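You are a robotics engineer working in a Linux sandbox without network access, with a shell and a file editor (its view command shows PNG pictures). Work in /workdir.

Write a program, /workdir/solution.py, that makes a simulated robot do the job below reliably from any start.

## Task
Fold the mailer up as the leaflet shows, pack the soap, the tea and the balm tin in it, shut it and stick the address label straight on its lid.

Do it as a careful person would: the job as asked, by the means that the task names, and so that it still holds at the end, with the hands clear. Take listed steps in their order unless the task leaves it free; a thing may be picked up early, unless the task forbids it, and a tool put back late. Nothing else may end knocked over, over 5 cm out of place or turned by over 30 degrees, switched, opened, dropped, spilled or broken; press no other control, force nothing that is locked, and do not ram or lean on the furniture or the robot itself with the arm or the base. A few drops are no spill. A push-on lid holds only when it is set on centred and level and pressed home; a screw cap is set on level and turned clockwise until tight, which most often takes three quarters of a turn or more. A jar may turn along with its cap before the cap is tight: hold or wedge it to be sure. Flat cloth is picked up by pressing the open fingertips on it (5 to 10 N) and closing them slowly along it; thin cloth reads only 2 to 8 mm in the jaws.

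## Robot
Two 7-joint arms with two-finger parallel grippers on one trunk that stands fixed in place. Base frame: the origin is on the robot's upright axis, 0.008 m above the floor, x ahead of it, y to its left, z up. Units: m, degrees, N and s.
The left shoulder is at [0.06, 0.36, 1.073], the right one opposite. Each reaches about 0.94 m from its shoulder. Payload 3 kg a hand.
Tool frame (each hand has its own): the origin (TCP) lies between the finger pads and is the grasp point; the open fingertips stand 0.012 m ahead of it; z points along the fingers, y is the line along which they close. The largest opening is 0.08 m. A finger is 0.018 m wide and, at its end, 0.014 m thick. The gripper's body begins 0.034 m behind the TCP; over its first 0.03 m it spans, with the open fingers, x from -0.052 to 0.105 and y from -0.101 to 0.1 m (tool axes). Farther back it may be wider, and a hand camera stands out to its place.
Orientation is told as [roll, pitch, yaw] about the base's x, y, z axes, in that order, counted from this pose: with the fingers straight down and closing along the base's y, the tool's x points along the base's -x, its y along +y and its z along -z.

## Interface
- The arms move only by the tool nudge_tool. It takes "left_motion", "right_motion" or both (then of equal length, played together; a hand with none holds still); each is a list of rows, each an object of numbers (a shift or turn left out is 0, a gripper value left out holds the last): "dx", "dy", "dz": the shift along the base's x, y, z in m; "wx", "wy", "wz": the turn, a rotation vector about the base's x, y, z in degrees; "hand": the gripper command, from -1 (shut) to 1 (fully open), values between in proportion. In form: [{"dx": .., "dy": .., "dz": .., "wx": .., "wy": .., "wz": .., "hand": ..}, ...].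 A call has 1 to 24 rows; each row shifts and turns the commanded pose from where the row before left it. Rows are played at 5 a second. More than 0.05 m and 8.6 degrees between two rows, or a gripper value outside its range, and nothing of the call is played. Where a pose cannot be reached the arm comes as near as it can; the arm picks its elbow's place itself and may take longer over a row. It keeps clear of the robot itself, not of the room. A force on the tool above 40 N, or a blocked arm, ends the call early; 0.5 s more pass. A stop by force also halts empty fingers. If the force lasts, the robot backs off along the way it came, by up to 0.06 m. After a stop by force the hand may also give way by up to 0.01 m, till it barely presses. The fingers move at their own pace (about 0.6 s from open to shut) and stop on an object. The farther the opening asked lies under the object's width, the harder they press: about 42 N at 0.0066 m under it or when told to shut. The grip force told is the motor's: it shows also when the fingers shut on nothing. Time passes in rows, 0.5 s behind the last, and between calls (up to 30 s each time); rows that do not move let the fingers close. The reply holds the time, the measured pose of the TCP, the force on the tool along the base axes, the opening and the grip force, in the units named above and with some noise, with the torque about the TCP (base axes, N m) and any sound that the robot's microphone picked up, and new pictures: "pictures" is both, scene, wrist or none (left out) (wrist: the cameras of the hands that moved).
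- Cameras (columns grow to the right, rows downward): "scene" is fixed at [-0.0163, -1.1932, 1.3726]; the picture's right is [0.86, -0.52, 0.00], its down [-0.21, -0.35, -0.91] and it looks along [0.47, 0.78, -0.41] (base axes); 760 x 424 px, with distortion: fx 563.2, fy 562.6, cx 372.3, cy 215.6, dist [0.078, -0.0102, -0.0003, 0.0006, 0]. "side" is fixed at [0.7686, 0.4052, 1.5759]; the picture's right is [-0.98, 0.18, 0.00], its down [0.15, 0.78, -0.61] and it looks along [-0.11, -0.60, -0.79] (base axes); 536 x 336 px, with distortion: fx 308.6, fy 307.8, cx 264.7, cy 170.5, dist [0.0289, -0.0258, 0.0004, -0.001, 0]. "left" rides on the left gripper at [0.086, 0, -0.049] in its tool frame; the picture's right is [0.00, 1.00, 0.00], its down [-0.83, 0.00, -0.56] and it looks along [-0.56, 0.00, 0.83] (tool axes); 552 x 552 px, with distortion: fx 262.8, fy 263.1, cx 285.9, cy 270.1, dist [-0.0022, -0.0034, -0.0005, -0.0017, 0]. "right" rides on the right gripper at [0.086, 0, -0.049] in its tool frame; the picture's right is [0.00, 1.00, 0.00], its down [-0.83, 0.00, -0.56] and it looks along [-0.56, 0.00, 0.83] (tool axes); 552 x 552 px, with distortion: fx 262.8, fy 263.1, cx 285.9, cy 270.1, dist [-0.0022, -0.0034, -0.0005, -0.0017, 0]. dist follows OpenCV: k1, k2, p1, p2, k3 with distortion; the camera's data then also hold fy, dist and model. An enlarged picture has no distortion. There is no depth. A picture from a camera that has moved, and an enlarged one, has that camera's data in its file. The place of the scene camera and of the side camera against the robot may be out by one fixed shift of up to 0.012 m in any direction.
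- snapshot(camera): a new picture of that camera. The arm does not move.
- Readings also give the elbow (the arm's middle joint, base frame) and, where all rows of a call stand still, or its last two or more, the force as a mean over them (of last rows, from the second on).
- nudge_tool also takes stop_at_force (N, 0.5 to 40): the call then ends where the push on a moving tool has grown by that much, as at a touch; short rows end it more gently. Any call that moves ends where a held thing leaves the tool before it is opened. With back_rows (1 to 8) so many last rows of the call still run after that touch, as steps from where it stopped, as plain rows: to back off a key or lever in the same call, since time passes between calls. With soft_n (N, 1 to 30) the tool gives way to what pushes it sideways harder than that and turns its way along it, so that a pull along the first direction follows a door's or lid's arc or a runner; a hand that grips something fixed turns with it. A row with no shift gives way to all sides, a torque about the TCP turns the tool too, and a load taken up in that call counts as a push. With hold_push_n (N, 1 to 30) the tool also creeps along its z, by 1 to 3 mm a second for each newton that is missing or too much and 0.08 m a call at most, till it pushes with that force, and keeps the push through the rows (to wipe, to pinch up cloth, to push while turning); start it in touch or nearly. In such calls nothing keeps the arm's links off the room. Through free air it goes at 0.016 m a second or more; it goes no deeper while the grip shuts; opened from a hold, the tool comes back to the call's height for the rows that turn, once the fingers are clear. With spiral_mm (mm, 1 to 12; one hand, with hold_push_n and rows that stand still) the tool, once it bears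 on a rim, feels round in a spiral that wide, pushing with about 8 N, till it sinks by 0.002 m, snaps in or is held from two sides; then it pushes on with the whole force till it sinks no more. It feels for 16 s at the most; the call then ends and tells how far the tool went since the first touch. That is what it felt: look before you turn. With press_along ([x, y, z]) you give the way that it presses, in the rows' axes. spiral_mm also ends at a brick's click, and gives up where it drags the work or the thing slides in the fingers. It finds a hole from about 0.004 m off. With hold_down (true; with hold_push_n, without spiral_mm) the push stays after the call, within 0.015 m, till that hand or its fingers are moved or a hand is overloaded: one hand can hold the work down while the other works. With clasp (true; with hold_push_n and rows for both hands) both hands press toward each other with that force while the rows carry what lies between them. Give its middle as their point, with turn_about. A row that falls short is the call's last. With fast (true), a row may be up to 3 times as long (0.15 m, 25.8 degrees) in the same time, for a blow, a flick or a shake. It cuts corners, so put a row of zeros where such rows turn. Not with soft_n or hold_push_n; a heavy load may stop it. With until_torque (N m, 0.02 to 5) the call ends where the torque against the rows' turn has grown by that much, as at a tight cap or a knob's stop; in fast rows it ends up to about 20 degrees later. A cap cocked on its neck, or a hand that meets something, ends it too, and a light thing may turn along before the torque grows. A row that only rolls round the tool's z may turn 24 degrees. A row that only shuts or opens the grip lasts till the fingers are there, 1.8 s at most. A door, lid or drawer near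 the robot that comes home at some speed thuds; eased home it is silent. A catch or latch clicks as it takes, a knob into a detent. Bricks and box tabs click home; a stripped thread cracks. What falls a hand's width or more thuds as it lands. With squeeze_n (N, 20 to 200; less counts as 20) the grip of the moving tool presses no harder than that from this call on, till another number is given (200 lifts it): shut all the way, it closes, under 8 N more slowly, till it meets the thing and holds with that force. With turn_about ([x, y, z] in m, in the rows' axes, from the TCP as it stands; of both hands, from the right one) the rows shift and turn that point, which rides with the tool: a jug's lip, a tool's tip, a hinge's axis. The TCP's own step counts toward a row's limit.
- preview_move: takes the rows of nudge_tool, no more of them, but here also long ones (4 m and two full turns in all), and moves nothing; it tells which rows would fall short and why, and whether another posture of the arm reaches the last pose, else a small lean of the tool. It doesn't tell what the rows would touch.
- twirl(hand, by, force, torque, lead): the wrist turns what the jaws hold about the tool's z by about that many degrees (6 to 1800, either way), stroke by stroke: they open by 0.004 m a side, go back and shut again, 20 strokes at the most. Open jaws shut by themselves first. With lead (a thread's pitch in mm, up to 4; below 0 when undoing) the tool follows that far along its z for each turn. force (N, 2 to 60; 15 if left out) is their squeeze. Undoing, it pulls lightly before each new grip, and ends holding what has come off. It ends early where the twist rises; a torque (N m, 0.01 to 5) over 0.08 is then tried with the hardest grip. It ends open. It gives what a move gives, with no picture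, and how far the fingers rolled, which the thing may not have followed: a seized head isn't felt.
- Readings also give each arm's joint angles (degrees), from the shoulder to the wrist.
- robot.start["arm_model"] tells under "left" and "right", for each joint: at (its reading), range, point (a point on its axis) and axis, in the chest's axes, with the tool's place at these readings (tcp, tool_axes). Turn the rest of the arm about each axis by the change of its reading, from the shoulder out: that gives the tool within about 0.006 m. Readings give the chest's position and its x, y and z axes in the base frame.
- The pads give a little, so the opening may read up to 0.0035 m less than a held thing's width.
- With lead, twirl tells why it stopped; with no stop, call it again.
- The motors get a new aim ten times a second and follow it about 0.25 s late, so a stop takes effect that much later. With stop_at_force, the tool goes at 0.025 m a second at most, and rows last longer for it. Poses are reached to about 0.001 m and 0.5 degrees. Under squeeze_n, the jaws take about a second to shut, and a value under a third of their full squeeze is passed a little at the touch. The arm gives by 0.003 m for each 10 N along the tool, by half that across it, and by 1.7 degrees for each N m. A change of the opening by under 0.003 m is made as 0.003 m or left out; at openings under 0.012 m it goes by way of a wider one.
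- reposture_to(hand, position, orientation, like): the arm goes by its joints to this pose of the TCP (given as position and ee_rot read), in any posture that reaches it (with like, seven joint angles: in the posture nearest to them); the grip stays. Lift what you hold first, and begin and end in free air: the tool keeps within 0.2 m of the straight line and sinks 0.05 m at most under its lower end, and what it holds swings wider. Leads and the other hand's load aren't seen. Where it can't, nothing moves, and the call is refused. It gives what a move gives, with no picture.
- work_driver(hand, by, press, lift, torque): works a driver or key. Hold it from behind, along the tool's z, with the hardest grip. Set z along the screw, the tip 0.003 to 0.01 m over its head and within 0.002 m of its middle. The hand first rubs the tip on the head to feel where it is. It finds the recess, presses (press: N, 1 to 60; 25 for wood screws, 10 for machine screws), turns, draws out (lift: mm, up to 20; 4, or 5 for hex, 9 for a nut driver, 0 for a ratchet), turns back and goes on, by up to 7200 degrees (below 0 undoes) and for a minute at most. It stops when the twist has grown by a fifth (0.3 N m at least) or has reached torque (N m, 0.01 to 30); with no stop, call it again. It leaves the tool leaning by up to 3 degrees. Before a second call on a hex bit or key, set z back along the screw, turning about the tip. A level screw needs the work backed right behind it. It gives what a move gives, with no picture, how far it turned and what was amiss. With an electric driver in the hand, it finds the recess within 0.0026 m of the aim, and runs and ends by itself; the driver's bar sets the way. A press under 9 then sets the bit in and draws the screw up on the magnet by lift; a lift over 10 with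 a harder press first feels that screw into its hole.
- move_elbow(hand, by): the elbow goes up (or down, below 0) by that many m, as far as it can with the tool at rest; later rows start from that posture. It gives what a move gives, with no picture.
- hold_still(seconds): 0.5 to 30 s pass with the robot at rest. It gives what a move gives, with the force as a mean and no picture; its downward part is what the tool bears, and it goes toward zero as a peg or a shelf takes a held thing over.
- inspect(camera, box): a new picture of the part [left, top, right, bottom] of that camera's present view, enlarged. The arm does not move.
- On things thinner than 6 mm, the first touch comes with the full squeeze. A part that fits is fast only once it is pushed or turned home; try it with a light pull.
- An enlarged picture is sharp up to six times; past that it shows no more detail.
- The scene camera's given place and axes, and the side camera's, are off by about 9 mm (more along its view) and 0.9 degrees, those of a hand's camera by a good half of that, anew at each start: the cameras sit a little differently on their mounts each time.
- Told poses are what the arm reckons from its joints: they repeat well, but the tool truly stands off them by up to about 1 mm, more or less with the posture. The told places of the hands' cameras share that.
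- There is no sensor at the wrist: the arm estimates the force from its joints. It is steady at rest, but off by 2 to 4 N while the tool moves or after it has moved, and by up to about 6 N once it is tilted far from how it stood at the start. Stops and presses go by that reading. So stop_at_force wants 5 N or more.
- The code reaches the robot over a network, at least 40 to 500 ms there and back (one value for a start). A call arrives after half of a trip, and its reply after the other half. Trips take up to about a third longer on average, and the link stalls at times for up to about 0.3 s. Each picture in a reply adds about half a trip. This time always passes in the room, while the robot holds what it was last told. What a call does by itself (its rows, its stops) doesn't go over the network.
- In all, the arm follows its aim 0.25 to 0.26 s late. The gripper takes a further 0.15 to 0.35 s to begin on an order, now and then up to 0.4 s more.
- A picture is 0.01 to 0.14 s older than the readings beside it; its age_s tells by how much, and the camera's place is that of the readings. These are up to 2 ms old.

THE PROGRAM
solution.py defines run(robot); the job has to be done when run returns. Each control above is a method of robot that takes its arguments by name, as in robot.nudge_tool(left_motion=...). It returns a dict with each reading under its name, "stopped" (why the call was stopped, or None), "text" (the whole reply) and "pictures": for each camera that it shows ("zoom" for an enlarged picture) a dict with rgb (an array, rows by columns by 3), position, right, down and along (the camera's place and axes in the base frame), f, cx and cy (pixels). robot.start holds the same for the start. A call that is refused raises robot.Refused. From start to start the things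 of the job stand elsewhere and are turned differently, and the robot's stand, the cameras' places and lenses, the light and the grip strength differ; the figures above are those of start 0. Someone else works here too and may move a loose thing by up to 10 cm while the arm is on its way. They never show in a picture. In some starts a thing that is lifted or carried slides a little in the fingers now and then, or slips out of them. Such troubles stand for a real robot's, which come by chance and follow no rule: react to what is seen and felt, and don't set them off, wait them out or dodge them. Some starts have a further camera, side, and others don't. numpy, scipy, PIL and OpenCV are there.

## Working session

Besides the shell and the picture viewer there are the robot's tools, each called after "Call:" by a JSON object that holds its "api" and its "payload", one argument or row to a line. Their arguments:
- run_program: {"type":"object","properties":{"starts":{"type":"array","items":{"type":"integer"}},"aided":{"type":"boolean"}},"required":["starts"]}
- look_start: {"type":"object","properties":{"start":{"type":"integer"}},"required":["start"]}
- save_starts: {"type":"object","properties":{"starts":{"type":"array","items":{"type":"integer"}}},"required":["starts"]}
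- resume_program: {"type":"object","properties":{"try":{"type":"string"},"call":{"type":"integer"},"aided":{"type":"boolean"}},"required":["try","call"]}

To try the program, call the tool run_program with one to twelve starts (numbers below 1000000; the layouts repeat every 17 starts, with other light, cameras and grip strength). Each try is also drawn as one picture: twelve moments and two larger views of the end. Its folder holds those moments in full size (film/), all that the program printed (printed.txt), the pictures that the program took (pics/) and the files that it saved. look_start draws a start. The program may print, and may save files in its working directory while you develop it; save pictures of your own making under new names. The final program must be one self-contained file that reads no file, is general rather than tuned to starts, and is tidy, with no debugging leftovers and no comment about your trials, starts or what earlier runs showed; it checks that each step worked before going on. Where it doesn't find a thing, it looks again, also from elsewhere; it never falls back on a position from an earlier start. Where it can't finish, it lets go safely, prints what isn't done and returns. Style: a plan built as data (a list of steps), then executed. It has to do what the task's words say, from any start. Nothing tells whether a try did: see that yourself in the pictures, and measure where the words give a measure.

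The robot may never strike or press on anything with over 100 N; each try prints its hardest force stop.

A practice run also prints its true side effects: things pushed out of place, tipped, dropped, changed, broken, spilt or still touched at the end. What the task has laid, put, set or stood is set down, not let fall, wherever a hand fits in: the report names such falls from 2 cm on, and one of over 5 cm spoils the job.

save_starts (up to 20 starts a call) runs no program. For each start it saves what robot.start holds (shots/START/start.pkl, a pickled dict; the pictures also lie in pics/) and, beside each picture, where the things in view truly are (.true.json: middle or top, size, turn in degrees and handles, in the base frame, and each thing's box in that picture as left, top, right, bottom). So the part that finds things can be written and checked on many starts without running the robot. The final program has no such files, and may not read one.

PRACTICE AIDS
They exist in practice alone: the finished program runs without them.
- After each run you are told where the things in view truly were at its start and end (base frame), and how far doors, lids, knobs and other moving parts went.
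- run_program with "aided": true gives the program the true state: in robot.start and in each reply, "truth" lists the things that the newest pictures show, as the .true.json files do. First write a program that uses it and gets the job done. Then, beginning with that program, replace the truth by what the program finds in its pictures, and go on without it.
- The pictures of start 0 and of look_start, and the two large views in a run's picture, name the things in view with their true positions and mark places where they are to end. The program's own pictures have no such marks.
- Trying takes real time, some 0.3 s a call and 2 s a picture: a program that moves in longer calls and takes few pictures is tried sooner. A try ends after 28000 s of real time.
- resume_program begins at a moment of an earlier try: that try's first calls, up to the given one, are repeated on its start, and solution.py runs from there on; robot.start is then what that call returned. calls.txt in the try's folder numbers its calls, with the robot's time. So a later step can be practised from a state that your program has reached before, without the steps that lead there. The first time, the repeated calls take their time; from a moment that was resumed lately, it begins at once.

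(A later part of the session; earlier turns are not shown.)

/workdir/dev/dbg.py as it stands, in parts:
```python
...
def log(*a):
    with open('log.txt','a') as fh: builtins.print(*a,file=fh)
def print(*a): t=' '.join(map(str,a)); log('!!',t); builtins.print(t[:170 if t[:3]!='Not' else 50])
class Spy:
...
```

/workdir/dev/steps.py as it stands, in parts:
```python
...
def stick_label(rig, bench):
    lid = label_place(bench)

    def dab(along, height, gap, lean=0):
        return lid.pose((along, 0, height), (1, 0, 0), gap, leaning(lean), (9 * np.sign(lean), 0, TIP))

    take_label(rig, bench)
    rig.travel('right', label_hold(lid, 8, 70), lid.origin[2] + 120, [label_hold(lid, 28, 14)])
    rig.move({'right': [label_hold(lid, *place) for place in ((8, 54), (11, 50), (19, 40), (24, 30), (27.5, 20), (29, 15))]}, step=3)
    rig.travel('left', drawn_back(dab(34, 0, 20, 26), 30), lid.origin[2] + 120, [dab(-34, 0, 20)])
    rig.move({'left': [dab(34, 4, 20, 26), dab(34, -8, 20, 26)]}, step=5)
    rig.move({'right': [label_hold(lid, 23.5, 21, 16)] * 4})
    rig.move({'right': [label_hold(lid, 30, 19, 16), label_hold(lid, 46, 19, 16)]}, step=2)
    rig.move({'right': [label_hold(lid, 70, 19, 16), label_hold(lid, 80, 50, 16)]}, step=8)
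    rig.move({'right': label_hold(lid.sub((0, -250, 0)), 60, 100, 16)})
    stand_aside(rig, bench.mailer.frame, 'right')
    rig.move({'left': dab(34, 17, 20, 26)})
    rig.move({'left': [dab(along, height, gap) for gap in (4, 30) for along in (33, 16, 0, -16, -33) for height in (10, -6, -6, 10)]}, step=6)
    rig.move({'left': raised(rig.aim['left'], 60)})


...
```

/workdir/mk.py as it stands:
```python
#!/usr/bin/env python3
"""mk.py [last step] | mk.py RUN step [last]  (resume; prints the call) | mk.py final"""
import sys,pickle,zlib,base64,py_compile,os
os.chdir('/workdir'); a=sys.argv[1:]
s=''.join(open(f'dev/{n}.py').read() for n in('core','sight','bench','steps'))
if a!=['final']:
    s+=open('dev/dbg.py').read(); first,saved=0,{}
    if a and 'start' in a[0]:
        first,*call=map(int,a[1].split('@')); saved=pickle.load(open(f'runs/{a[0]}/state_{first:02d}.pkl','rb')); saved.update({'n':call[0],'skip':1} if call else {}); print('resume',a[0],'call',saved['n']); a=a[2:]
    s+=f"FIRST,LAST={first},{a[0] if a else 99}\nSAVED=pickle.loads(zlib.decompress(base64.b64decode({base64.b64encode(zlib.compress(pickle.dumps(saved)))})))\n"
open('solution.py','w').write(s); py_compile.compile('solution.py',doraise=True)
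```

View /tmp/m.png

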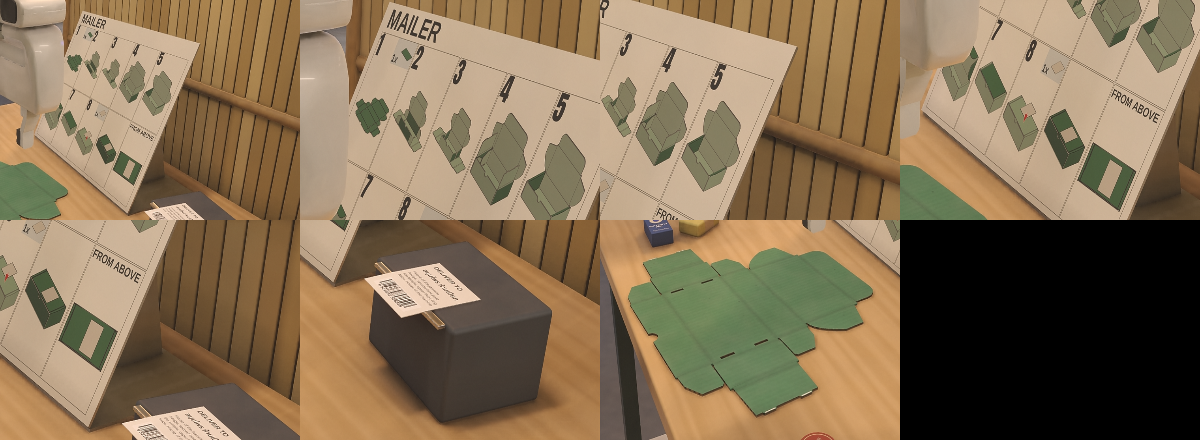

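```bash
cd /workdir && sed -i 's/^    lid = label_place(bench)$/    lid = label_place(bench).sub((3, 0, 0))/' dev/steps.py && ./mk.py && cat > tools/brief.sh <<'E'
#!/bin/bash
# brief.sh RUNPREFIX : last step reached, troubles
for d in /workdir/runs/$1*; do echo "# $(basename $d): $(grep '^==' $d/log.txt | tail -1) | $(grep '^table' $d/log.txt)"; grep -n '^!!\|LABEL\|>>stop\|out of reach' $d/log.txt | grep -v 'Not done\|left the tool' | sed 's/(the readings.*//; s/the force on the tool passed its limit/F/' | cut -c1-190 | head -${2:-8}; done
E
chmod +x tools/brief.sh
```

```text
(no output)
```

Call:
{"api": "run_program", "payload": {
  "starts": [17,18,19,20,21,22],
  "aided": true
}}

```text
start 17: the program ran to its end; ended at 327 s after 193 calls; force stops 3, the hardest at 62 N; side effects: none; picture: runs/091_start17/film.png
truly, at the start (base frame, m): mailer middle [0.637, -0.127, 0.738], turned -126.0 degrees; soap middle [0.547, 0.117, 0.747], turned 62.0 degrees; mailer inside top [0.641, -0.129, 0.739], turned -126.0 degrees; tea middle [0.832, 0.137, 0.747], turned -127.0 degrees; balm tin middle [0.717, -0.559, 0.747], turned 5.0 degrees; address label middle [0.9, -0.338, 0.811], turned -98.0 degrees; mailer left front ear middle [0.645, 0.019, 0.738], turned to -0.0 degrees (shut 90.0, open 0.0); mailer right inner wall middle [0.526, -0.283, 0.738], turned to 0.0 degrees (shut 90.0, open 0.0); mailer left inner wall middle [0.749, 0.029, 0.738], turned to 0.0 degrees (shut 90.0, open 0.0); mailer left wall top middle [0.731, 0.005, 0.738], turned to 0.0 degrees (shut 90.0, open 0.0); mailer right wall top middle [0.543, -0.259, 0.738], turned to 0.0 degrees (shut 90.0, open 0.0); mailer left outer wall middle [0.714, -0.02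, 0.738], turned to -0.0 degrees (shut 90.0, open 0.0); mailer right outer wall middle [0.561, -0.234, 0.738], turned to -0.0 degrees (shut 90.0, open 0.0); mailer right front ear middle [0.502, -0.181, 0.738], turned to -0.0 degrees (shut 90.0, open 0.0); mailer front wall middle [0.572, -0.081, 0.738], turned to -0.0 degrees (shut 90.0, open 0.0); mailer right back ear middle [0.63, -0.273, 0.738], turned to 0.0 degrees (shut 90.0, open 0.0)
truly, at the end (base frame, m): mailer middle [0.564, -0.001, 0.738], turned -90.0 degrees; soap middle [0.663, 0.285, 0.747], turned 0.0 degrees; mailer inside top [0.568, -0.001, 0.739], turned -90.0 degrees; tea middle [0.772, 0.265, 0.747], turned -90.0 degrees; balm tin middle [0.717, -0.559, 0.747], turned 5.0 degrees; address label middle [0.9, -0.338, 0.811], turned -98.0 degrees; mailer right front ear middle [0.501, -0.124, 0.761], turned to -1.0 degrees (shut 90.0, open 0.0); mailer left front ear middle [0.5, 0.121, 0.761], turned to -1.0 degrees (shut 90.0, open 0.0); mailer left lid wing middle [0.683, 0.111, 0.82], turned to 0.1 degrees (shut 90.0, open 0.0); mailer right lid wing middle [0.684, -0.113, 0.82], turned to 0.1 degrees (shut 90.0, open 0.0); mailer right inner wall middle [0.565, -0.194, 0.738], turned to -0.0 degrees (shut 90.0, open 0.0); mailer left inner wall middle [0.563, 0.191, 0.738], turned to 0.0 degrees (shut 90.0, open 0.0); mailer right wall top middle [0.565, -0.163, 0.738], turned to 0.1 degrees (shut 90.0, open 0.0); mailer left wall top middle [0.563, 0.16, 0.738], turned to 0.1 degrees (shut 90.0, open 0.0); mailer right outer wall middle [0.565, -0.132, 0.738], turned to 0.2 degrees (shut 90.0, open 0.0); mailer left back ear middle [0.63, 0.122, 0.76], turned to -0.9 degrees (shut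 90.0, open 0.0)
truly, parts that move: mailer left front ear turns from 90 (shut) to 0 (open) degrees: -0 at the start, -1 to 0.2 on the way, -1 at the end; mailer right inner wall turns from 90 (shut) to 0 (open) degrees: 0 at the start, 0 to 0 on the way, -0 at the end; mailer left inner wall turns from 90 (shut) to 0 (open) degrees: 0 at the start, 0 to 0 on the way, 0 at the end; mailer left wall top turns from 90 (shut) to 0 (open) degrees: 0 at the start, 0 to 0.2 on the way, 0.1 at the end; mailer right wall top turns from 90 (shut) to 0 (open) degrees: 0 at the start, 0 to 0.1 on the way, 0.1 at the end; mailer left outer wall turns from 90 (shut) to 0 (open) degrees: -0 at the start, -0.1 to -0 on the way, 0 at the end; mailer right outer wall turns from 90 (shut) to 0 (open) degrees: -0 at the start, -0 to 2.3 on the way, 0.2 at the end; mailer right front ear turns from 90 (shut) to 0 (open) degrees: -0 at the start, -1 to 0.1 on the way, -1 at the end
Could not fold the left ears in: stopped in row 6 (right hand): the force on the tool passed its limit at 62 N (the readings are from after the stop); the commanded pose 
After trying to fold the left ears in, the left front ear stands at -1 degrees, the left back ear stands at 0 degrees.
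Could not fold the left ears in: stopped in row 6 (right hand): the force on the tool passed its limit at 40 N (the readings are from after the stop); the commanded pose 
After trying to fold the left ears in, the left front ear stands at -0 degrees, the left back ear stands at 1 degrees.
Could not fold the left ears in: stopped in row 6 (right hand): the force on the tool passed its limit at 43 N (the readings are from after the stop); the commanded pose 
After trying to fold the left ears in, the left front ear stands at 2 degrees, the left back ear stands at 0 degrees.
Not done: fold the left ears in; fold the right ea

start 18: the program ran to its end; ended at 323 s after 183 calls; force stops 3, the hardest at 53 N; side effects: none; picture: runs/091_start18/film.png
truly, at the start (base frame, m): mailer middle [0.606, -0.031, 0.737], turned -91.0 degrees; soap middle [0.709, 0.263, 0.747], turned -150.0 degrees; mailer inside top [0.61, -0.031, 0.739], turned -91.0 degrees; tea middle [0.624, 0.271, 0.747], turned -8.0 degrees; balm tin middle [0.58, -0.352, 0.746], turned -156.0 degrees; address label middle [0.864, -0.393, 0.811], turned -107.0 degrees; mailer left inner wall middle [0.608, 0.161, 0.737], turned to 0.0 degrees (shut 90.0, open 0.0); mailer left wall top middle [0.608, 0.131, 0.737], turned to 0.0 degrees (shut 90.0, open 0.0); mailer left outer wall middle [0.608, 0.1, 0.737], turned to -0.0 degrees (shut 90.0, open 0.0); mailer left front ear middle [0.529, 0.093, 0.737], turned to -0.0 degrees (shut 90.0, open 0.0); mailer left back ear middle [0.686, 0.091, 0.737], turned to 0.0 degrees (shut 90.0, open 0.0); mailer right inner wall middle [0.604, -0.223, 0.737], turned to 0.0 degrees (shut 90.0, open 0.0); mailer left lid wing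 middle [0.767, 0.079, 0.737], turned to 0.0 degrees (shut 90.0, open 0.0); mailer right wall top middle [0.604, -0.193, 0.737], turned to 0.0 degrees (shut 90.0, open 0.0); mailer right front ear middle [0.526, -0.153, 0.737], turned to -0.0 degrees (shut 90.0, open 0.0); mailer right outer wall middle [0.605, -0.162, 0.737], turned to -0.0 degrees (shut 90.0, open 0.0)
truly, at the end (base frame, m): mailer middle [0.573, 0.0, 0.737], turned -96.0 degrees; soap middle [0.72, 0.261, 0.747], turned -150.0 degrees; mailer inside top [0.577, 0.0, 0.739], turned -96.0 degrees; tea middle [0.661, 0.351, 0.747], turned 84.0 degrees; balm tin middle [0.591, -0.359, 0.746], turned -176.0 degrees; address label middle [0.864, -0.393, 0.811], turned -107.0 degrees; mailer right lid wing middle [0.677, -0.124, 0.821], turned to 0.1 degrees (shut 90.0, open 0.0); mailer left front ear middle [0.522, 0.129, 0.761], turned to -1.0 degrees (shut 90.0, open 0.0); mailer right front ear middle [0.496, -0.115, 0.761], turned to -1.0 degrees (shut 90.0, open 0.0); mailer right inner wall middle [0.552, -0.191, 0.738], turned to 0.0 degrees (shut 90.0, open 0.0); mailer left lid wing middle [0.701, 0.099, 0.821], turned to 0.1 degrees (shut 90.0, open 0.0); mailer right wall top middle [0.555, -0.161, 0.737], turned to 0.3 degrees (shut 90.0, open 0.0); mailer right back ear middle [0.625, -0.129, 0.759], turned to -0.9 degrees (shut 90.0, open 0.0); mailer left inner wall middle [0.593, 0.191, 0.737], turned to 0.0 degrees (shut 90.0, open 0.0); mailer left wall top middle [0.59, 0.161, 0.737], turned to -0.0 degrees (shut 90.0, open 0.0); mailer right outer wall middle [0.559, -0.13, 0.737], turned to 0.2 degrees (shut 90.0, open 0.0)
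truly, parts that move: mailer left inner wall turns from 90 (shut) to 0 (open) degrees: 0 at the start, 0 to 0 on the way, 0 at the end; mailer left wall top turns from 90 (shut) to 0 (open) degrees: 0 at the start, 0 to 0 on the way, -0 at the end; mailer left outer wall turns from 90 (shut) to 0 (open) degrees: -0 at the start, -0.2 to -0 on the way, -0.2 at the end; mailer left front ear turns from 90 (shut) to 0 (open) degrees: -0 at the start, -1 to 0.1 on the way, -1 at the end; mailer left back ear turns from 90 (shut) to 0 (open) degrees: 0 at the start, -8.9 to 0.2 on the way, -0.9 at the end; mailer right inner wall turns from 90 (shut) to 0 (open) degrees: 0 at the start, 0 to 0.1 on the way, 0 at the end; mailer left lid wing turns from 90 (shut) to 0 (open) degrees: 0 at the start, 0 to 0.1 on the way, 0.1 at the end; mailer right wall top turns from 90 (shut) to 0 (open) degrees: 0 at the start, 0 to 0.3 on the way, 0.3 at the end
Could not move the tea out of the way: something is in the way at the tea.
Could not move the tea out of the way: something is in the way at the tea.
Could not fold the left ears in: stopped in row 6 (right hand): the force on the tool passed its limit at 49 N (the readings are from after the stop); the commanded pose 
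After trying to fold the left ears in, the left back ear stands at 0 degrees.
Could not fold the left ears in: stopped in row 6 (right hand): the force on the tool passed its limit at 53 N (the readings are from after the stop); the commanded pose 
After trying to fold the left ears in, the left back ear stands at 0 degrees.
Could not fold the left ears in: stopped in row 6 (right hand): the force on the tool passed its limit at 40 N (the readings are from after the stop); the commanded pose 
After trying to fold the left ears in, the left back ear stands at 0 degrees.
Not done: fold the left ears in; fold the right ea

start 19: the program ran to its end; ended at 244 s after 144 calls; force stops 0; side effects: none; picture: runs/091_start19/film.png
truly, at the start (base frame, m): mailer middle [0.414, 0.06, 0.745], turned -94.0 degrees; soap middle [0.577, 0.354, 0.754], turned -23.0 degrees; mailer inside top [0.418, 0.06, 0.746], turned -94.0 degrees; tea middle [0.57, 0.253, 0.754], turned -89.0 degrees; balm tin middle [0.618, -0.204, 0.754], turned 29.0 degrees; address label middle [0.512, -0.326, 0.818], turned -103.0 degrees; label feeder middle [0.551, -0.335, 0.781], turned -103.0 degrees; mailer left back ear middle [0.501, 0.176, 0.745], turned to 0.0 degrees (shut 90.0, open 0.0); mailer left inner wall middle [0.428, 0.252, 0.745], turned to 0.0 degrees (shut 90.0, open 0.0); mailer left wall top middle [0.426, 0.221, 0.745], turned to 0.0 degrees (shut 90.0, open 0.0); mailer right lid wing middle [0.564, -0.064, 0.745], turned to 0.0 degrees (shut 90.0, open 0.0); mailer left outer wall middle [0.424, 0.191, 0.745], turned to -0.0 degrees (shut 90.0, open 0.0); mailer left lid wing middle [0.581, 0.159, 0.745], turned to 0.0 degrees (shut 90.0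, open 0.0); mailer right back ear middle [0.483, -0.068, 0.745], turned to 0.0 degrees (shut 90.0, open 0.0); mailer right inner wall middle [0.399, -0.131, 0.745], turned to 0.0 degrees (shut 90.0, open 0.0); mailer left front ear middle [0.345, 0.189, 0.745], turned to -0.0 degrees (shut 90.0, open 0.0)
truly, at the end (base frame, m): mailer middle [0.389, -0.022, 0.745], turned 1.0 degrees; soap middle [0.635, 0.368, 0.754], turned 1.0 degrees; mailer inside top [0.389, -0.018, 0.746], turned 1.0 degrees; tea middle [0.456, 0.368, 0.754], turned -89.0 degrees; balm tin middle [0.656, -0.188, 0.754], turned 106.0 degrees; address label middle [0.512, -0.326, 0.818], turned -103.0 degrees; mailer tuck flap middle [0.384, 0.211, 0.745], turned to 0.1 degrees (shut 90.0, open 0.0); mailer front wall middle [0.39, -0.102, 0.745], turned to -0.0 degrees (shut 90.0, open 0.0); mailer lid middle [0.386, 0.136, 0.745], turned to 0.0 degrees (shut 90.0, open 0.0); mailer left front ear middle [0.268, -0.103, 0.745], turned to 0.1 degrees (shut 90.0, open 0.0); mailer left lid wing middle [0.274, 0.135, 0.745], turned to 0.1 degrees (shut 90.0, open 0.0); mailer left outer wall middle [0.258, -0.025, 0.745], turned to -0.1 degrees (shut 90.0, open 0.0); mailer back wall middle [0.387, 0.058, 0.745], turned to -0.0 degrees (shut 90.0, open 0.0); mailer right lid wing middle [0.498, 0.139, 0.745], turned to 0.2 degrees (shut 90.0, open 0.0); mailer left back ear middle [0.265, 0.054, 0.745], turned to 0.1 degrees (shut 90.0, open 0.0); mailer left wall top middle [0.227, -0.025, 0.745], turned to -0.0 degrees (shut 90.0, open 0.0)
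truly, parts that move: mailer left back ear turns from 90 (shut) to 0 (open) degrees: 0 at the start, 0 to 0.1 on the way, 0.1 at the end; mailer left inner wall turns from 90 (shut) to 0 (open) degrees: 0 at the start, 0 to 0 on the way, 0 at the end; mailer left wall top turns from 90 (shut) to 0 (open) degrees: 0 at the start, 0 to 0 on the way, -0 at the end; mailer right lid wing turns from 90 (shut) to 0 (open) degrees: 0 at the start, 0 to 0.2 on the way, 0.2 at the end; mailer left outer wall turns from 90 (shut) to 0 (open) degrees: -0 at the start, -0.1 to -0 on the way, -0.1 at the end; mailer left lid wing turns from 90 (shut) to 0 (open) degrees: 0 at the start, 0 to 0.1 on the way, 0.1 at the end; mailer right back ear turns from 90 (shut) to 0 (open) degrees: 0 at the start, 0 to 0.1 on the way, 0.1 at the end; mailer right inner wall turns from 90 (shut) to 0 (open) degrees: 0 at the start, 0 to 0 on the way, 0 at the end
Could not break the back crease: the right arm cannot reach.
After trying to break the back crease, the back wall stands at 0 degrees.
Could not break the back crease: the right arm cannot reach.
The right hand does not come clear: the right arm cannot reach.
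After trying to break the back crease, the back wall stands at -0 degrees.
Could not break the back crease: the right arm cannot reach.
The right hand does not come clear: the right arm cannot reach.
After trying to break the back crease, the back wall stands at -0 degrees.
Not done: break the back crease; fold the front wa

start 20: the program ran to its end; ended at 241 s after 138 calls; force stops 0; side effects: none; picture: runs/091_start20/film.png
truly, at the start (base frame, m): mailer middle [0.441, -0.097, 0.736], turned -113.0 degrees; soap middle [0.481, 0.225, 0.746], turned 98.0 degrees; mailer inside top [0.445, -0.099, 0.738], turned -113.0 degrees; tea middle [0.47, 0.327, 0.746], turned -155.0 degrees; balm tin middle [0.47, -0.493, 0.745], turned 102.0 degrees; address label middle [0.653, -0.361, 0.81], turned -67.0 degrees; mailer left inner wall middle [0.517, 0.079, 0.736], turned to 0.0 degrees (shut 90.0, open 0.0); mailer left wall top middle [0.505, 0.052, 0.736], turned to 0.0 degrees (shut 90.0, open 0.0); mailer left outer wall middle [0.493, 0.023, 0.736], turned to -0.0 degrees (shut 90.0, open 0.0); mailer left back ear middle [0.562, -0.015, 0.736], turned to 0.0 degrees (shut 90.0, open 0.0); label feeder middle [0.69, -0.345, 0.772], turned -67.0 degrees; leaflet middle [0.816, 0.218, 0.867], turned -75.0 degrees; mailer left front ear middle [0.417, 0.047, 0.736], turned to -0.0 degrees (shut 90.0, open 0.0); mailer left lid wing middle [0.632, -0.057, 0.736], turned to 0.0 degrees (shut 90.0, open 0.0); mailer right lid wing middle [0.543, -0.263, 0.736], turned to 0.0 degrees (shut 90.0, open 0.0); mailer right back ear middle [0.465, -0.241, 0.736], turned to 0.0 degrees (shut 90.0, open 0.0)
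truly, at the end (base frame, m): mailer middle [0.392, -0.067, 0.736], turned 6.0 degrees; soap middle [0.57, 0.313, 0.746], turned -173.0 degrees; mailer inside top [0.391, -0.063, 0.738], turned 6.0 degrees; tea middle [0.39, 0.344, 0.746], turned -83.0 degrees; balm tin middle [0.47, -0.493, 0.745], turned 102.0 degrees; address label middle [0.653, -0.361, 0.81], turned -67.0 degrees; mailer tuck flap middle [0.368, 0.165, 0.736], turned to 0.1 degrees (shut 90.0, open 0.0); mailer left front ear middle [0.277, -0.158, 0.736], turned to 0.4 degrees (shut 90.0, open 0.0); mailer front wall middle [0.4, -0.146, 0.736], turned to 0.0 degrees (shut 90.0, open 0.0); mailer lid middle [0.376, 0.091, 0.736], turned to 0.0 degrees (shut 90.0, open 0.0); mailer left lid wing middle [0.264, 0.08, 0.736], turned to 0.1 degrees (shut 90.0, open 0.0); mailer left outer wall middle [0.261, -0.08, 0.736], turned to -0.1 degrees (shut 90.0, open 0.0); mailer right lid wing middle [0.487, 0.103, 0.736], turned to 0.8 degrees (shut 90.0, open 0.0); mailer left wall top middle [0.231, -0.083, 0.736], turned to 0.1 degrees (shut 90.0, open 0.0); mailer back wall middle [0.384, 0.013, 0.736], turned to 0.0 degrees (shut 90.0, open 0.0); mailer left inner wall middle [0.2, -0.086, 0.736], turned to -0.0 degrees (shut 90.0, open 0.0)
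truly, parts that move: mailer left inner wall turns from 90 (shut) to 0 (open) degrees: 0 at the start, 0 to 0 on the way, -0 at the end; mailer left wall top turns from 90 (shut) to 0 (open) degrees: 0 at the start, 0 to 0.3 on the way, 0.1 at the end; mailer left outer wall turns from 90 (shut) to 0 (open) degrees: -0 at the start, -0.1 to -0 on the way, -0.1 at the end; mailer left back ear turns from 90 (shut) to 0 (open) degrees: 0 at the start, 0 to 0.1 on the way, 0.1 at the end; mailer left front ear turns from 90 (shut) to 0 (open) degrees: -0 at the start, -0 to 0.4 on the way, 0.4 at the end; mailer left lid wing turns from 90 (shut) to 0 (open) degrees: 0 at the start, 0 to 0.1 on the way, 0.1 at the end; mailer right lid wing turns from 90 (shut) to 0 (open) degrees: 0 at the start, 0 to 0.8 on the way, 0.8 at the end; mailer right back ear turns from 90 (shut) to 0 (open) degrees: 0 at the start, 0 to 0.1 on the way, 0.1 at the end
Could not break the back crease: the right arm cannot reach.
After trying to break the back crease, the back wall stands at 2 degrees.
Could not break the back crease: the right arm cannot reach.
After trying to break the back crease, the back wall stands at 2 degrees.
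Could not break the back crease: the right arm cannot reach.
After trying to break the back crease, the back wall stands at 2 degrees.
Not done: break the back crease; fold the front wa

start 21: the program ran to its end; ended at 315 s after 174 calls; force stops 3, the hardest at 40 N; side effects: none; picture: runs/091_start21/film.png
truly, at the start (base frame, m): mailer middle [0.642, -0.071, 0.745], turned -21.0 degrees; soap middle [0.519, 0.134, 0.755], turned 52.0 degrees; mailer inside top [0.644, -0.068, 0.747], turned -21.0 degrees; tea middle [0.48, 0.281, 0.755], turned -155.0 degrees; balm tin middle [0.658, -0.254, 0.754], turned 151.0 degrees; address label middle [0.832, -0.342, 0.819], turned -119.0 degrees; mailer left lid wing middle [0.595, 0.117, 0.745], turned to 0.0 degrees (shut 90.0, open 0.0); mailer left back ear middle [0.556, 0.046, 0.745], turned to 0.0 degrees (shut 90.0, open 0.0); mailer left inner wall middle [0.463, -0.002, 0.745], turned to 0.0 degrees (shut 90.0, open 0.0); mailer left wall top middle [0.491, -0.013, 0.745], turned to 0.0 degrees (shut 90.0, open 0.0); mailer left outer wall middle [0.52, -0.024, 0.745], turned to -0.0 degrees (shut 90.0, open 0.0); mailer lid middle [0.699, 0.076, 0.745], turned to -0.0 degrees (shut 90.0, open 0.0); mailer tuck flap middle [0.726, 0.146, 0.745], turned to -0.0 degrees (shut 90.0, open 0.0); mailer back wall middle [0.671, 0.003, 0.745], turned to -0.0 degrees (shut 90.0, open 0.0); mailer front wall middle [0.613, -0.146, 0.745], turned to -0.0 degrees (shut 90.0, open 0.0); mailer left front ear middle [0.499, -0.1, 0.745], turned to -0.0 degrees (shut 90.0, open 0.0)
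truly, at the end (base frame, m): mailer middle [0.56, -0.001, 0.745], turned -85.0 degrees; soap middle [0.613, 0.288, 0.755], turned 4.0 degrees; mailer inside top [0.564, -0.001, 0.747], turned -85.0 degrees; tea middle [0.438, 0.341, 0.755], turned -85.0 degrees; balm tin middle [0.658, -0.308, 0.754], turned 140.0 degrees; address label middle [0.832, -0.342, 0.819], turned -119.0 degrees; mailer left lid wing middle [0.666, 0.12, 0.83], turned to 0.1 degrees (shut 90.0, open 0.0); mailer right front ear middle [0.506, -0.128, 0.769], turned to -1.0 degrees (shut 90.0, open 0.0); mailer left front ear middle [0.486, 0.116, 0.769], turned to -1.0 degrees (shut 90.0, open 0.0); mailer right lid wing middle [0.684, -0.103, 0.83], turned to 0.1 degrees (shut 90.0, open 0.0); mailer left inner wall middle [0.545, 0.191, 0.745], turned to -0.0 degrees (shut 90.0, open 0.0); mailer right inner wall middle [0.575, -0.193, 0.746], turned to 0.0 degrees (shut 90.0, open 0.0); mailer left wall top middle [0.547, 0.16, 0.745], turned to -0.0 degrees (shut 90.0, open 0.0); mailer right wall top middle [0.573, -0.162, 0.746], turned to -0.0 degrees (shut 90.0, open 0.0); mailer left back ear middle [0.616, 0.127, 0.768], turned to -0.8 degrees (shut 90.0, open 0.0); mailer left outer wall middle [0.55, 0.13, 0.745], turned to 0.1 degrees (shut 90.0, open 0.0)
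truly, parts that move: mailer left lid wing turns from 90 (shut) to 0 (open) degrees: 0 at the start, 0 to 0.1 on the way, 0.1 at the end; mailer left back ear turns from 90 (shut) to 0 (open) degrees: 0 at the start, -9.1 to 0.1 on the way, -0.8 at the end; mailer left inner wall turns from 90 (shut) to 0 (open) degrees: 0 at the start, 0 to 0 on the way, -0 at the end; mailer left wall top turns from 90 (shut) to 0 (open) degrees: 0 at the start, 0 to 0 on the way, -0 at the end; mailer left outer wall turns from 90 (shut) to 0 (open) degrees: -0 at the start, -0.2 to 0.1 on the way, 0.1 at the end; mailer lid turns from 90 (shut) to 0 (open) degrees: -0 at the start, -39 to 10.3 on the way, -14.2 at the end; mailer tuck flap turns from 90 (shut) to 0 (open) degrees: -0 at the start, -0 to 2.1 on the way, 1.4 at the end; mailer back wall turns from 90 (shut) to 0 (open) degrees: -0 at the start, -0 to 140 on the way, 60.3 at the end
Could not fold the left ears in: stopped in row 6 (right hand): the force on the tool passed its limit at 40 N (the readings are from after the stop); the commanded pose 
After trying to fold the left ears in, the left front ear stands at -1 degrees, the left back ear stands at 1 degrees.
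Could not fold the left ears in: stopped in row 6 (right hand): the force on the tool passed its limit at 40 N (the readings are from after the stop); the commanded pose 
After trying to fold the left ears in, the left front ear stands at -1 degrees, the left back ear stands at 1 degrees.
Could not fold the left ears in: stopped in row 6 (right hand): the force on the tool passed its limit at 40 N (the readings are from after the stop); the commanded pose 
After trying to fold the left ears in, the left front ear stands at -1 degrees, the left back ear stands at 2 degrees.
Not done: fold the left ears in; fold the right ea

start 22: the program ran to its end; ended at 246 s after 133 calls; force stops 1, the hardest at 58 N; side effects: none; picture: runs/091_start22/film.png
truly, at the start (base frame, m): mailer middle [0.576, -0.229, 0.751], turned 83.0 degrees; soap middle [0.496, 0.232, 0.761], turned 160.0 degrees; mailer inside top [0.572, -0.229, 0.753], turned 83.0 degrees; tea middle [0.497, 0.066, 0.761], turned 123.0 degrees; balm tin middle [0.419, -0.465, 0.76], turned 24.0 degrees; address label middle [0.738, -0.513, 0.825], turned -99.0 degrees; mailer left lid wing middle [0.404, -0.321, 0.751], turned to 0.0 degrees (shut 90.0, open 0.0); mailer left back ear middle [0.483, -0.342, 0.751], turned to 0.0 degrees (shut 90.0, open 0.0); mailer right inner wall middle [0.599, -0.039, 0.751], turned to 0.0 degrees (shut 90.0, open 0.0); mailer left inner wall middle [0.552, -0.42, 0.751], turned to 0.0 degrees (shut 90.0, open 0.0); mailer left wall top middle [0.556, -0.39, 0.751], turned to 0.0 degrees (shut 90.0, open 0.0); mailer right back ear middle [0.513, -0.098, 0.751], turned to 0.0 degrees (shut 90.0, open 0.0); mailer right lid wing middle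 [0.431, -0.099, 0.751], turned to 0.0 degrees (shut 90.0, open 0.0); mailer left outer wall middle [0.56, -0.36, 0.751], turned to -0.0 degrees (shut 90.0, open 0.0); mailer right wall top middle [0.595, -0.069, 0.751], turned to 0.0 degrees (shut 90.0, open 0.0); mailer lid middle [0.418, -0.21, 0.751], turned to -0.0 degrees (shut 90.0, open 0.0)
truly, at the end (base frame, m): mailer middle [0.456, -0.071, 0.76], turned -5.0 degrees; soap middle [0.487, 0.344, 0.761], turned 175.0 degrees; mailer inside top [0.457, -0.067, 0.761], turned -5.0 degrees; tea middle [0.658, 0.268, 0.761], turned 86.0 degrees; balm tin middle [0.398, -0.48, 0.76], turned 8.0 degrees; address label middle [0.738, -0.513, 0.825], turned -99.0 degrees; mailer back wall middle [0.463, 0.008, 0.752], turned to 9.8 degrees (shut 90.0, open 0.0); mailer right back ear middle [0.586, -0.005, 0.752], turned to 0.2 degrees (shut 90.0, open 0.0); mailer right outer wall middle [0.587, -0.083, 0.76], turned to 0.6 degrees (shut 90.0, open 0.0); mailer front wall middle [0.449, -0.15, 0.773], turned to 1.3 degrees (shut 90.0, open 0.0); mailer lid middle [0.47, 0.086, 0.752], turned to -0.7 degrees (shut 90.0, open 0.0); mailer left front ear middle [0.327, -0.138, 0.773], turned to 0.2 degrees (shut 90.0, open 0.0); mailer right wall top middle [0.618, -0.086, 0.76], turned to 0.0 degrees (shut 90.0, open 0.0); mailer right front ear middle [0.572, -0.159, 0.773], turned to 0.2 degrees (shut 90.0, open 0.0); mailer right lid wing middle [0.582, 0.077, 0.752], turned to 0.1 degrees (shut 90.0, open 0.0); mailer left back ear middle [0.341, 0.017, 0.751], turned to 0.1 degrees (shut 90.0, open 0.0)
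truly, parts that move: mailer left lid wing turns from 90 (shut) to 0 (open) degrees: 0 at the start, 0 to 0.2 on the way, 0.2 at the end; mailer left back ear turns from 90 (shut) to 0 (open) degrees: 0 at the start, 0 to 0.1 on the way, 0.1 at the end; mailer right inner wall turns from 90 (shut) to 0 (open) degrees: 0 at the start, 0 to 0 on the way, 0 at the end; mailer left inner wall turns from 90 (shut) to 0 (open) degrees: 0 at the start, 0 to 0 on the way, 0 at the end; mailer left wall top turns from 90 (shut) to 0 (open) degrees: 0 at the start, 0 to 0 on the way, 0 at the end; mailer right back ear turns from 90 (shut) to 0 (open) degrees: 0 at the start, 0 to 0.2 on the way, 0.2 at the end; mailer right lid wing turns from 90 (shut) to 0 (open) degrees: 0 at the start, 0 to 0.1 on the way, 0.1 at the end; mailer left outer wall turns from 90 (shut) to 0 (open) degrees: -0 at the start, -0.2 to -0 on the way, -0.2 at the end
Could not move the balm tin out of the way: something is in the way at the balm tin.
After trying to break the back crease, the right arm cannot reach.
After trying to break the back crease, the right arm cannot reach.
Could not break the back crease: stopped in row 13 (left hand): the force on the tool passed its limit at 58 N (the readings are from after the stop); the commanded pose 
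The right hand does not come clear: the right arm cannot reach.
After trying to break the back crease, the right arm cannot reach.
Not done: break the back crease; fold the front wa
```

```bash
cd /workdir; tools/brief.sh 091
```

```text
# 091_start17: == 10 fold the left ears in (call 160) | table [478.    0.  736.9] 0.2 box [564.   0.] turn [668.   0.] flat [556. -72.]
17: 48 clear_away/pick_up  |-0,-1 -0 t0|| >>left hand out of reach, approached as far as the arm can: row 6 (row 6: the arm is stretched; short by 0.006 m
19: 51 clear_away/set_down  |-0,-1 -0 t0|| >>stopped in row 6 (left hand): the force on the tool changed by as much as was asked; the commanded pose now li
79: 167 fold_ears/take_wall  |-1,-1 -0 t0|| >>stopped in row 6 (right hand): F at 62 N 
80:!! Could not fold the left ears in: stopped in row 6 (right hand): F at 62 N 
84:!! After trying to fold the left ears in, the left front ear stands at -1 degrees, the left back ear stands at 0 degrees.
85: 176 fold_ears/take_wall  |-2,-1 -0 t0|| >>stopped in row 6 (right hand): F at 40 N 
86:!! Could not fold the left ears in: stopped in row 6 (right hand): F at 40 N 
90:!! After trying to fold the left ears in, the left front ear stands at -0 degrees, the left back ear stands at 1 degrees.
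# 091_start18: == 10 fold the left ears in (call 155) | table [484.1   0.  735.9] -6.1 box [572.   0.] turn [672. -20.] flat [556. -72.]
13: 31 clear_away/pick_up  |-0,-1 -0 t0|| >>stopped in row 6 (left hand): the force on the tool changed by as much as was asked; the commanded pose now li
14:!! Could not move the tea out of the way: something is in the way at the tea.
18: 39 clear_away/pick_up  |-0,-1 -0 t0|| >>stopped in row 6 (left hand): the force on the tool changed by as much as was asked; the commanded pose now li
19:!! Could not move the tea out of the way: something is in the way at the tea.
89: 157 fold_ears/take_wall  |1,-0 0 t0|| >>stopped in row 6 (right hand): F at 49 N 
90:!! Could not fold the left ears in: stopped in row 6 (right hand): F at 49 N 
96:!! After trying to fold the left ears in, the left back ear stands at 0 degrees.
97: 166 fold_ears/take_wall  |0,-0 0 t0|| >>stopped in row 6 (right hand): F at 53 N 
# 091_start19: == 6 break the back crease (call 93) | table [305.2   0.  743.2] 1.3 box [572.  96.] turn [520.  92.] flat [384. -28.]
41: 99 rock_blank/travel  |2,-0 0 t0|-2,3,22| >>right hand out of reach, approached as far as the arm can: row 16 (row 16: the arm would meet the robot's body
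42:!! Could not break the back crease: the right arm cannot reach.
46:!! After trying to break the back crease, the back wall stands at 0 degrees.
51: 116 rock_blank/travel  |1,0 -0 t0|0,2,22| >>right hand out of reach, approached as far as the arm can: row 15 (row 15: the arm would meet the robot's body
52:!! Could not break the back crease: the right arm cannot reach.
55: 120 let_go  |-0,1 -0 t0|| >>right hand out of reach, approached as far as the arm can: row 2 (row 2: the arm would meet the robot's body; 
56:!! The right hand does not come clear: the right arm cannot reach.
58:!! After trying to break the back crease, the back wall stands at -0 degrees.
# 091_start20: == 6 break the back crease (call 91) | table [306.    0.  734.4] 6.9 box [532.  32.] turn [516.  32.] flat [392. -72.]
39: 96 rock_blank/travel  |-1,-1 -0 t0|0,5,23| >>right hand out of reach, approached as far as the arm can: row 15 (row 15: the arm would meet the robot's body
40:!! Could not break the back crease: the right arm cannot reach.
44:!! After trying to break the back crease, the back wall stands at 2 degrees.
51: 111 rock_blank/travel  |-2,-0 -0 t0|-3,4,30| >>right hand out of reach, approached as far as the arm can: row 12 (row 12: the arm would meet the robot's body
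52:!! Could not break the back crease: the right arm cannot reach.
56:!! After trying to break the back crease, the back wall stands at 2 degrees.
61: 126 rock_blank/travel  |-2,0 -0 t0|-1,6,23| >>right hand out of reach, approached as far as the arm can: row 12 (row 12: the arm would meet the robot's body
62:!! Could not break the back crease: the right arm cannot reach.
# 091_start21: == 10 fold the left ears in (call 146) | table [406.9   0.  743.6] 4.4 box [560.   0.] turn [596.   4.] flat [492. -72.]
79: 148 fold_ears/take_wall  |0,0 0 t0||2,-2,5 >>stopped in row 6 (right hand): F at 40 N 
80:!! Could not fold the left ears in: stopped in row 6 (right hand): F at 40 N 
84:!! After trying to fold the left ears in, the left front ear stands at -1 degrees, the left back ear stands at 1 degrees.
85: 157 fold_ears/take_wall  |0,0 0 t0|| >>stopped in row 6 (right hand): F at 40 N 
86:!! Could not fold the left ears in: stopped in row 6 (right hand): F at 40 N 
90:!! After trying to fold the left ears in, the left front ear stands at -1 degrees, the left back ear stands at 1 degrees.
91: 167 fold_ears/take_wall  |0,0 0 t0|| >>stopped in row 6 (right hand): F at 40 N 
92:!! Could not fold the left ears in: stopped in row 6 (right hand): F at 40 N 
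# 091_start22: == 6 break the back crease (call 102) | table [377.9   0.  749.7] -4.3 box [560.   0.] turn [568.   0.] flat [452. -72.]
21: 50 clear_away/pick_up  |1,-0 0 t0|| >>stopped in row 6 (right hand): the force on the tool changed by as much as was asked; the commanded pose now l
22:!! Could not move the balm tin out of the way: something is in the way at the balm tin.
52: 114 watch/travel_both  |-0,2 -0 t14|| >>right hand out of reach, approached as far as the arm can: row 10 (row 10: joint 5, 6 at its end (1 is at the 
54:!! After trying to break the back crease, the right arm cannot reach.
61: 125 watch/travel_both  |-0,2 -0 t14|| >>right hand out of reach, approached as far as the arm can: row 10 (row 10: joint 5, 6 at its end (1 is at the 
63:!! After trying to break the back crease, the right arm cannot reach.
64: 126 rock_blank/travel B=5 |1,-0 -0 t0|| >>stopped in row 13 (left hand): F at 58 N 
65:!! Could not break the back crease: stopped in row 13 (left hand): F at 58 N 
```

```bash
cd /workdir && sed -i "s/; builtins.print(t\[:170 if t\[:3\]!='Not' else 50\])/; t[:3] in('Not','The') and builtins.print(t[:40])/" dev/dbg.py && c(){ sed 's/(the readings.*//; s/the force on the tool/F/; s/; the commanded.*//' | cut -c1-150; }; for r in 17 21; do sed -n '/^== 7/,/stopped/p' runs/091_start$r/log.txt | grep "=" | c; done; sed -n 11,24p runs/091_start18/log.txt | c; sed -n 19,28p runs/091_start22/log.txt | c; awk '$1>=100 && $1<=115' runs/091_start22/joints.txt;  awk '$1>=94 && $1<=100' runs/091_start19/joints.txt
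```

```text
== 7 fold the front wall up (call 109)
 119 fold_front/press_on F=13 |-0,0 1 t4|-4,2,17|-2,-4,-3 
 120 fold_front/press_on F=16 |-0,0 1 t2|-5,2,19|-1,-4,-3 
 121 fold_front/press_on F=21 |-0,0 1 t0|-4,2,20|-1,-4,-3 
 122 fold_front F=32 |1,1 1 t0|-2,3,20| 
 125 fold_front/press_on B=10 |1,1 1 t0|-1,2,12| 
 128 fold_front F=68 |1,1 1 t0|-3,4,26| 
 132 LOOK 0.93 off -0,1 -0 t10 B=13(10) t=11 F=67 Lid=-2
== 8 fold the back wall up (call 132)
 140 fold_back B=92 Lid=10 |-0,0 -0 t0||-6,-5,23 
 141 fold_back B=98 Lid=3 |-0,0 -0 t0||-6,-4,23 
 142 fold_back B=140 LBe=-8 Lid=-38 RBe=-8 |-0,0 -0 t0|-3,10,18|-5,-4,22 
 143 fold_back B=65 LBe=-1 Lid=-13 RBe=-1 |-0,0 -0 t0||-4,-4,23 
 147 LOOK 0.73 off 0,-0 -0 t0 B=68(65) t=1 F=65 Lid=-12
== 9 turn the front wall to the robot (call 147)
 152 pinch_board/grip F=65 |0,1 -0 t0|| g2.7 
 153 turn_tray B=61 |107,69 -90 t0|| 
 154 turn_tray B=58 |3,69 -90 t0|| 
 160 LOOK 0.89 off -1,-1 -0 t0 B=59 t=1 F=63 Lid=-13
== 10 fold the left ears in (call 160)
== 7 fold the front wall up (call 96)
 105 fold_front/press_on F=14 |0,-0 -0 t3|1,-3,19| 
 106 fold_front/press_on F=18 |0,-0 -0 t2|1,-4,21| 
 107 fold_front/press_on F=21 |0,-0 -0 t0|1,-3,21| 
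 108 fold_front F=32 |0,1 -0 t0|-2,1,22| 
 111 fold_front/press_on B=10 |0,1 -0 t0|-2,-1,15| 
 114 fold_front F=68 |0,1 -0 t0|-2,1,24| 
 118 LOOK 0.93 off 1,-0 -0 t10 B=14(10) t=12 F=66 Lid=-3(0)
== 8 fold the back wall up (call 118)
 125 fold_back B=91 Lid=10 |1,-1 -0 t0||-4,-2,25 
 126 fold_back B=97 Lid=3 |2,-1 -0 t0||-4,-3,26 
 127 fold_back B=140 LBe=-9 Lid=-39 RBe=-9 |2,-1 -0 t0|-3,8,20|-4,-4,26 
 128 fold_back B=66 LBe=-1 Lid=-14 RBe=-1 |2,-0 -0 t0||-3,-4,26 
 132 LOOK 0.78 off 1,-1 -1 t0 B=67 t=2 F=64(67) Lid=-12
== 9 turn the front wall to the robot (call 132)
 136 pinch_board/grip F=64 |1,0 -1 t0|| g2.9 
 137 turn_tray B=61 |107,65 -91 t0|| 
 146 LOOK 0.88 off 0,0 0 t0 B=60 t=1 F=63 Lid=-13
== 10 fold the left ears in (call 146)
== 2 move the tea out of the way (call 27)
 29 SETTLE tea True 0.99 [624. 270.] [-0.3  0.9]
 31 clear_away/pick_up  |-0,-1 -0 t0|| >>stopped in row 6 (left hand): F changed by as much as was asked
!! Could not move the tea out of the way: something is in the way at the tea.
 32 let_go/grip  |-0,-1 -0 t0|| g79.9 
 34 let_go/grip  |-0,-1 -0 t0|| g79.9 
 37 SETTLE tea True 1.00 [624. 270.] [-0.3  1.1]
 39 clear_away/pick_up  |-0,-1 -0 t0|| >>stopped in row 6 (left hand): F changed by as much as was asked
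!! Could not move the tea out of the way: something is in the way at the tea.
 40 let_go/grip  |-0,-1 -0 t0|| g79.9 
 42 let_go/grip  |-0,-1 -0 t0|| g79.9 
 45 SETTLE tea True 1.00 [624. 270.] [-0.4  0.9]
 48 pick_up/grip  |-0,-1 -0 t0|| g40.2 
 50 clear_away/set_down  |-0,-1 -0 t0|5,-2,-1| 
== 3 move the balm tin out of the way (call 46)
 48 SETTLE balm tin True 0.90 [ 420. -465.] [-1.3  0.2]
 50 clear_away/pick_up  |1,-0 0 t0|| >>stopped in row 6 (right hand): F changed by as much as was asked
!! Could not move the balm tin out of the way: something is in the way at the balm tin.
 51 let_go/grip  |1,-0 0 t0|| g70.7 
 53 let_go/grip  |1,-0 0 t0|| g80.1 
 56 SETTLE balm tin True 0.78 [ 392. -400.] [-1.2  0.1]
 61 SETTLE balm tin True 0.94 [ 393. -400.] [-2.   0.1]
 64 pick_up/grip  |1,-0 0 t0|| g46.1 
 69 set_down/grip  |1,-0 0 t0|| g52.0 
100 nudge  -83   48  107  138  -47   63  -18| -75   67  106  136  -62   78   -8 watch/travel_both
103 repos  -80   55  106  137  -53   69  -14| -75   67  106  136  -62   78   -8 ready_elbow/reposture
104 nudge  -37   69   65  128  -82   33  -13| -75   67  106  136  -62   78   -8 rock_blank/travel
105 nudge  -35   71   62  127  -84   32  -13| -75   67  106  136  -62   78   -8 rock_blank/press_on
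106 nudge  -34   71   60  126  -84   31  -13| -75   67  106  136  -62   78   -8 rock_blank/press_on
107 nudge  -34   71   60  126  -84   31  -13| -75   67  106  136  -62   78   -8 rock_blank/press_on
108 repos  -34   71   60  126  -84   31  -13| -79   57  106  137  -55   70  -13 ready_elbow/reposture
109 nudge  -34   71   60  126  -84   31  -13| -31   25   46  167  -27  -13 -137 rock_blank/travel
110 nudge  -35   72   61  126  -85   32  -13| -18   30   34  165  -22  -19 -142 rock_blank
111 nudge  -35   72   61  126  -85   32  -13| -32   27   40  164  -57  -18 -115 rock_blank
112 nudge  -35   72   61  126  -85   32  -13| -28   18   32  155 -107  -20  -64 rock_blank
113 nudge  -37   68   66  129  -80   34  -14| -28   18   32  155 -108  -20  -64 rock_blank
114 nudge  -67   56   97  146  -60   52   -8| -69    8   86  139 -164  -33   57 watch/travel_both
115 repos  -86   64  117  152  -55   73   -1| -68    8   85  139 -164  -33   57 ready_elbow/reposture
94 nudge  -53   81   68  143 -104   45    2| -70   48  107  139  -49   62   -3 rock_blank/travel
95 repos  -47   70   65  142 -100   34    5| -70   48  107  139  -49   62   -3 ready_elbow/reposture
96 nudge  -45   71   61  140 -103   33    6| -70   48  107  139  -49   62   -3 rock_blank/press_on
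97 nudge  -45   72   60  140 -104   32    7| -70   48  107  139  -49   62   -3 rock_blank/press_on
98 nudge  -45   72   60  140 -104   32    7| -70   48  107  139  -49   62   -3 rock_blank/press_on
99 nudge  -45   72   60  140 -104   32    7| -81   26  102  173  -41    6 -112 rock_blank/travel
100 nudge  -45   72   60  140 -104   32    7| -81   26  102  173  -41    6 -112 let_go/grip
```

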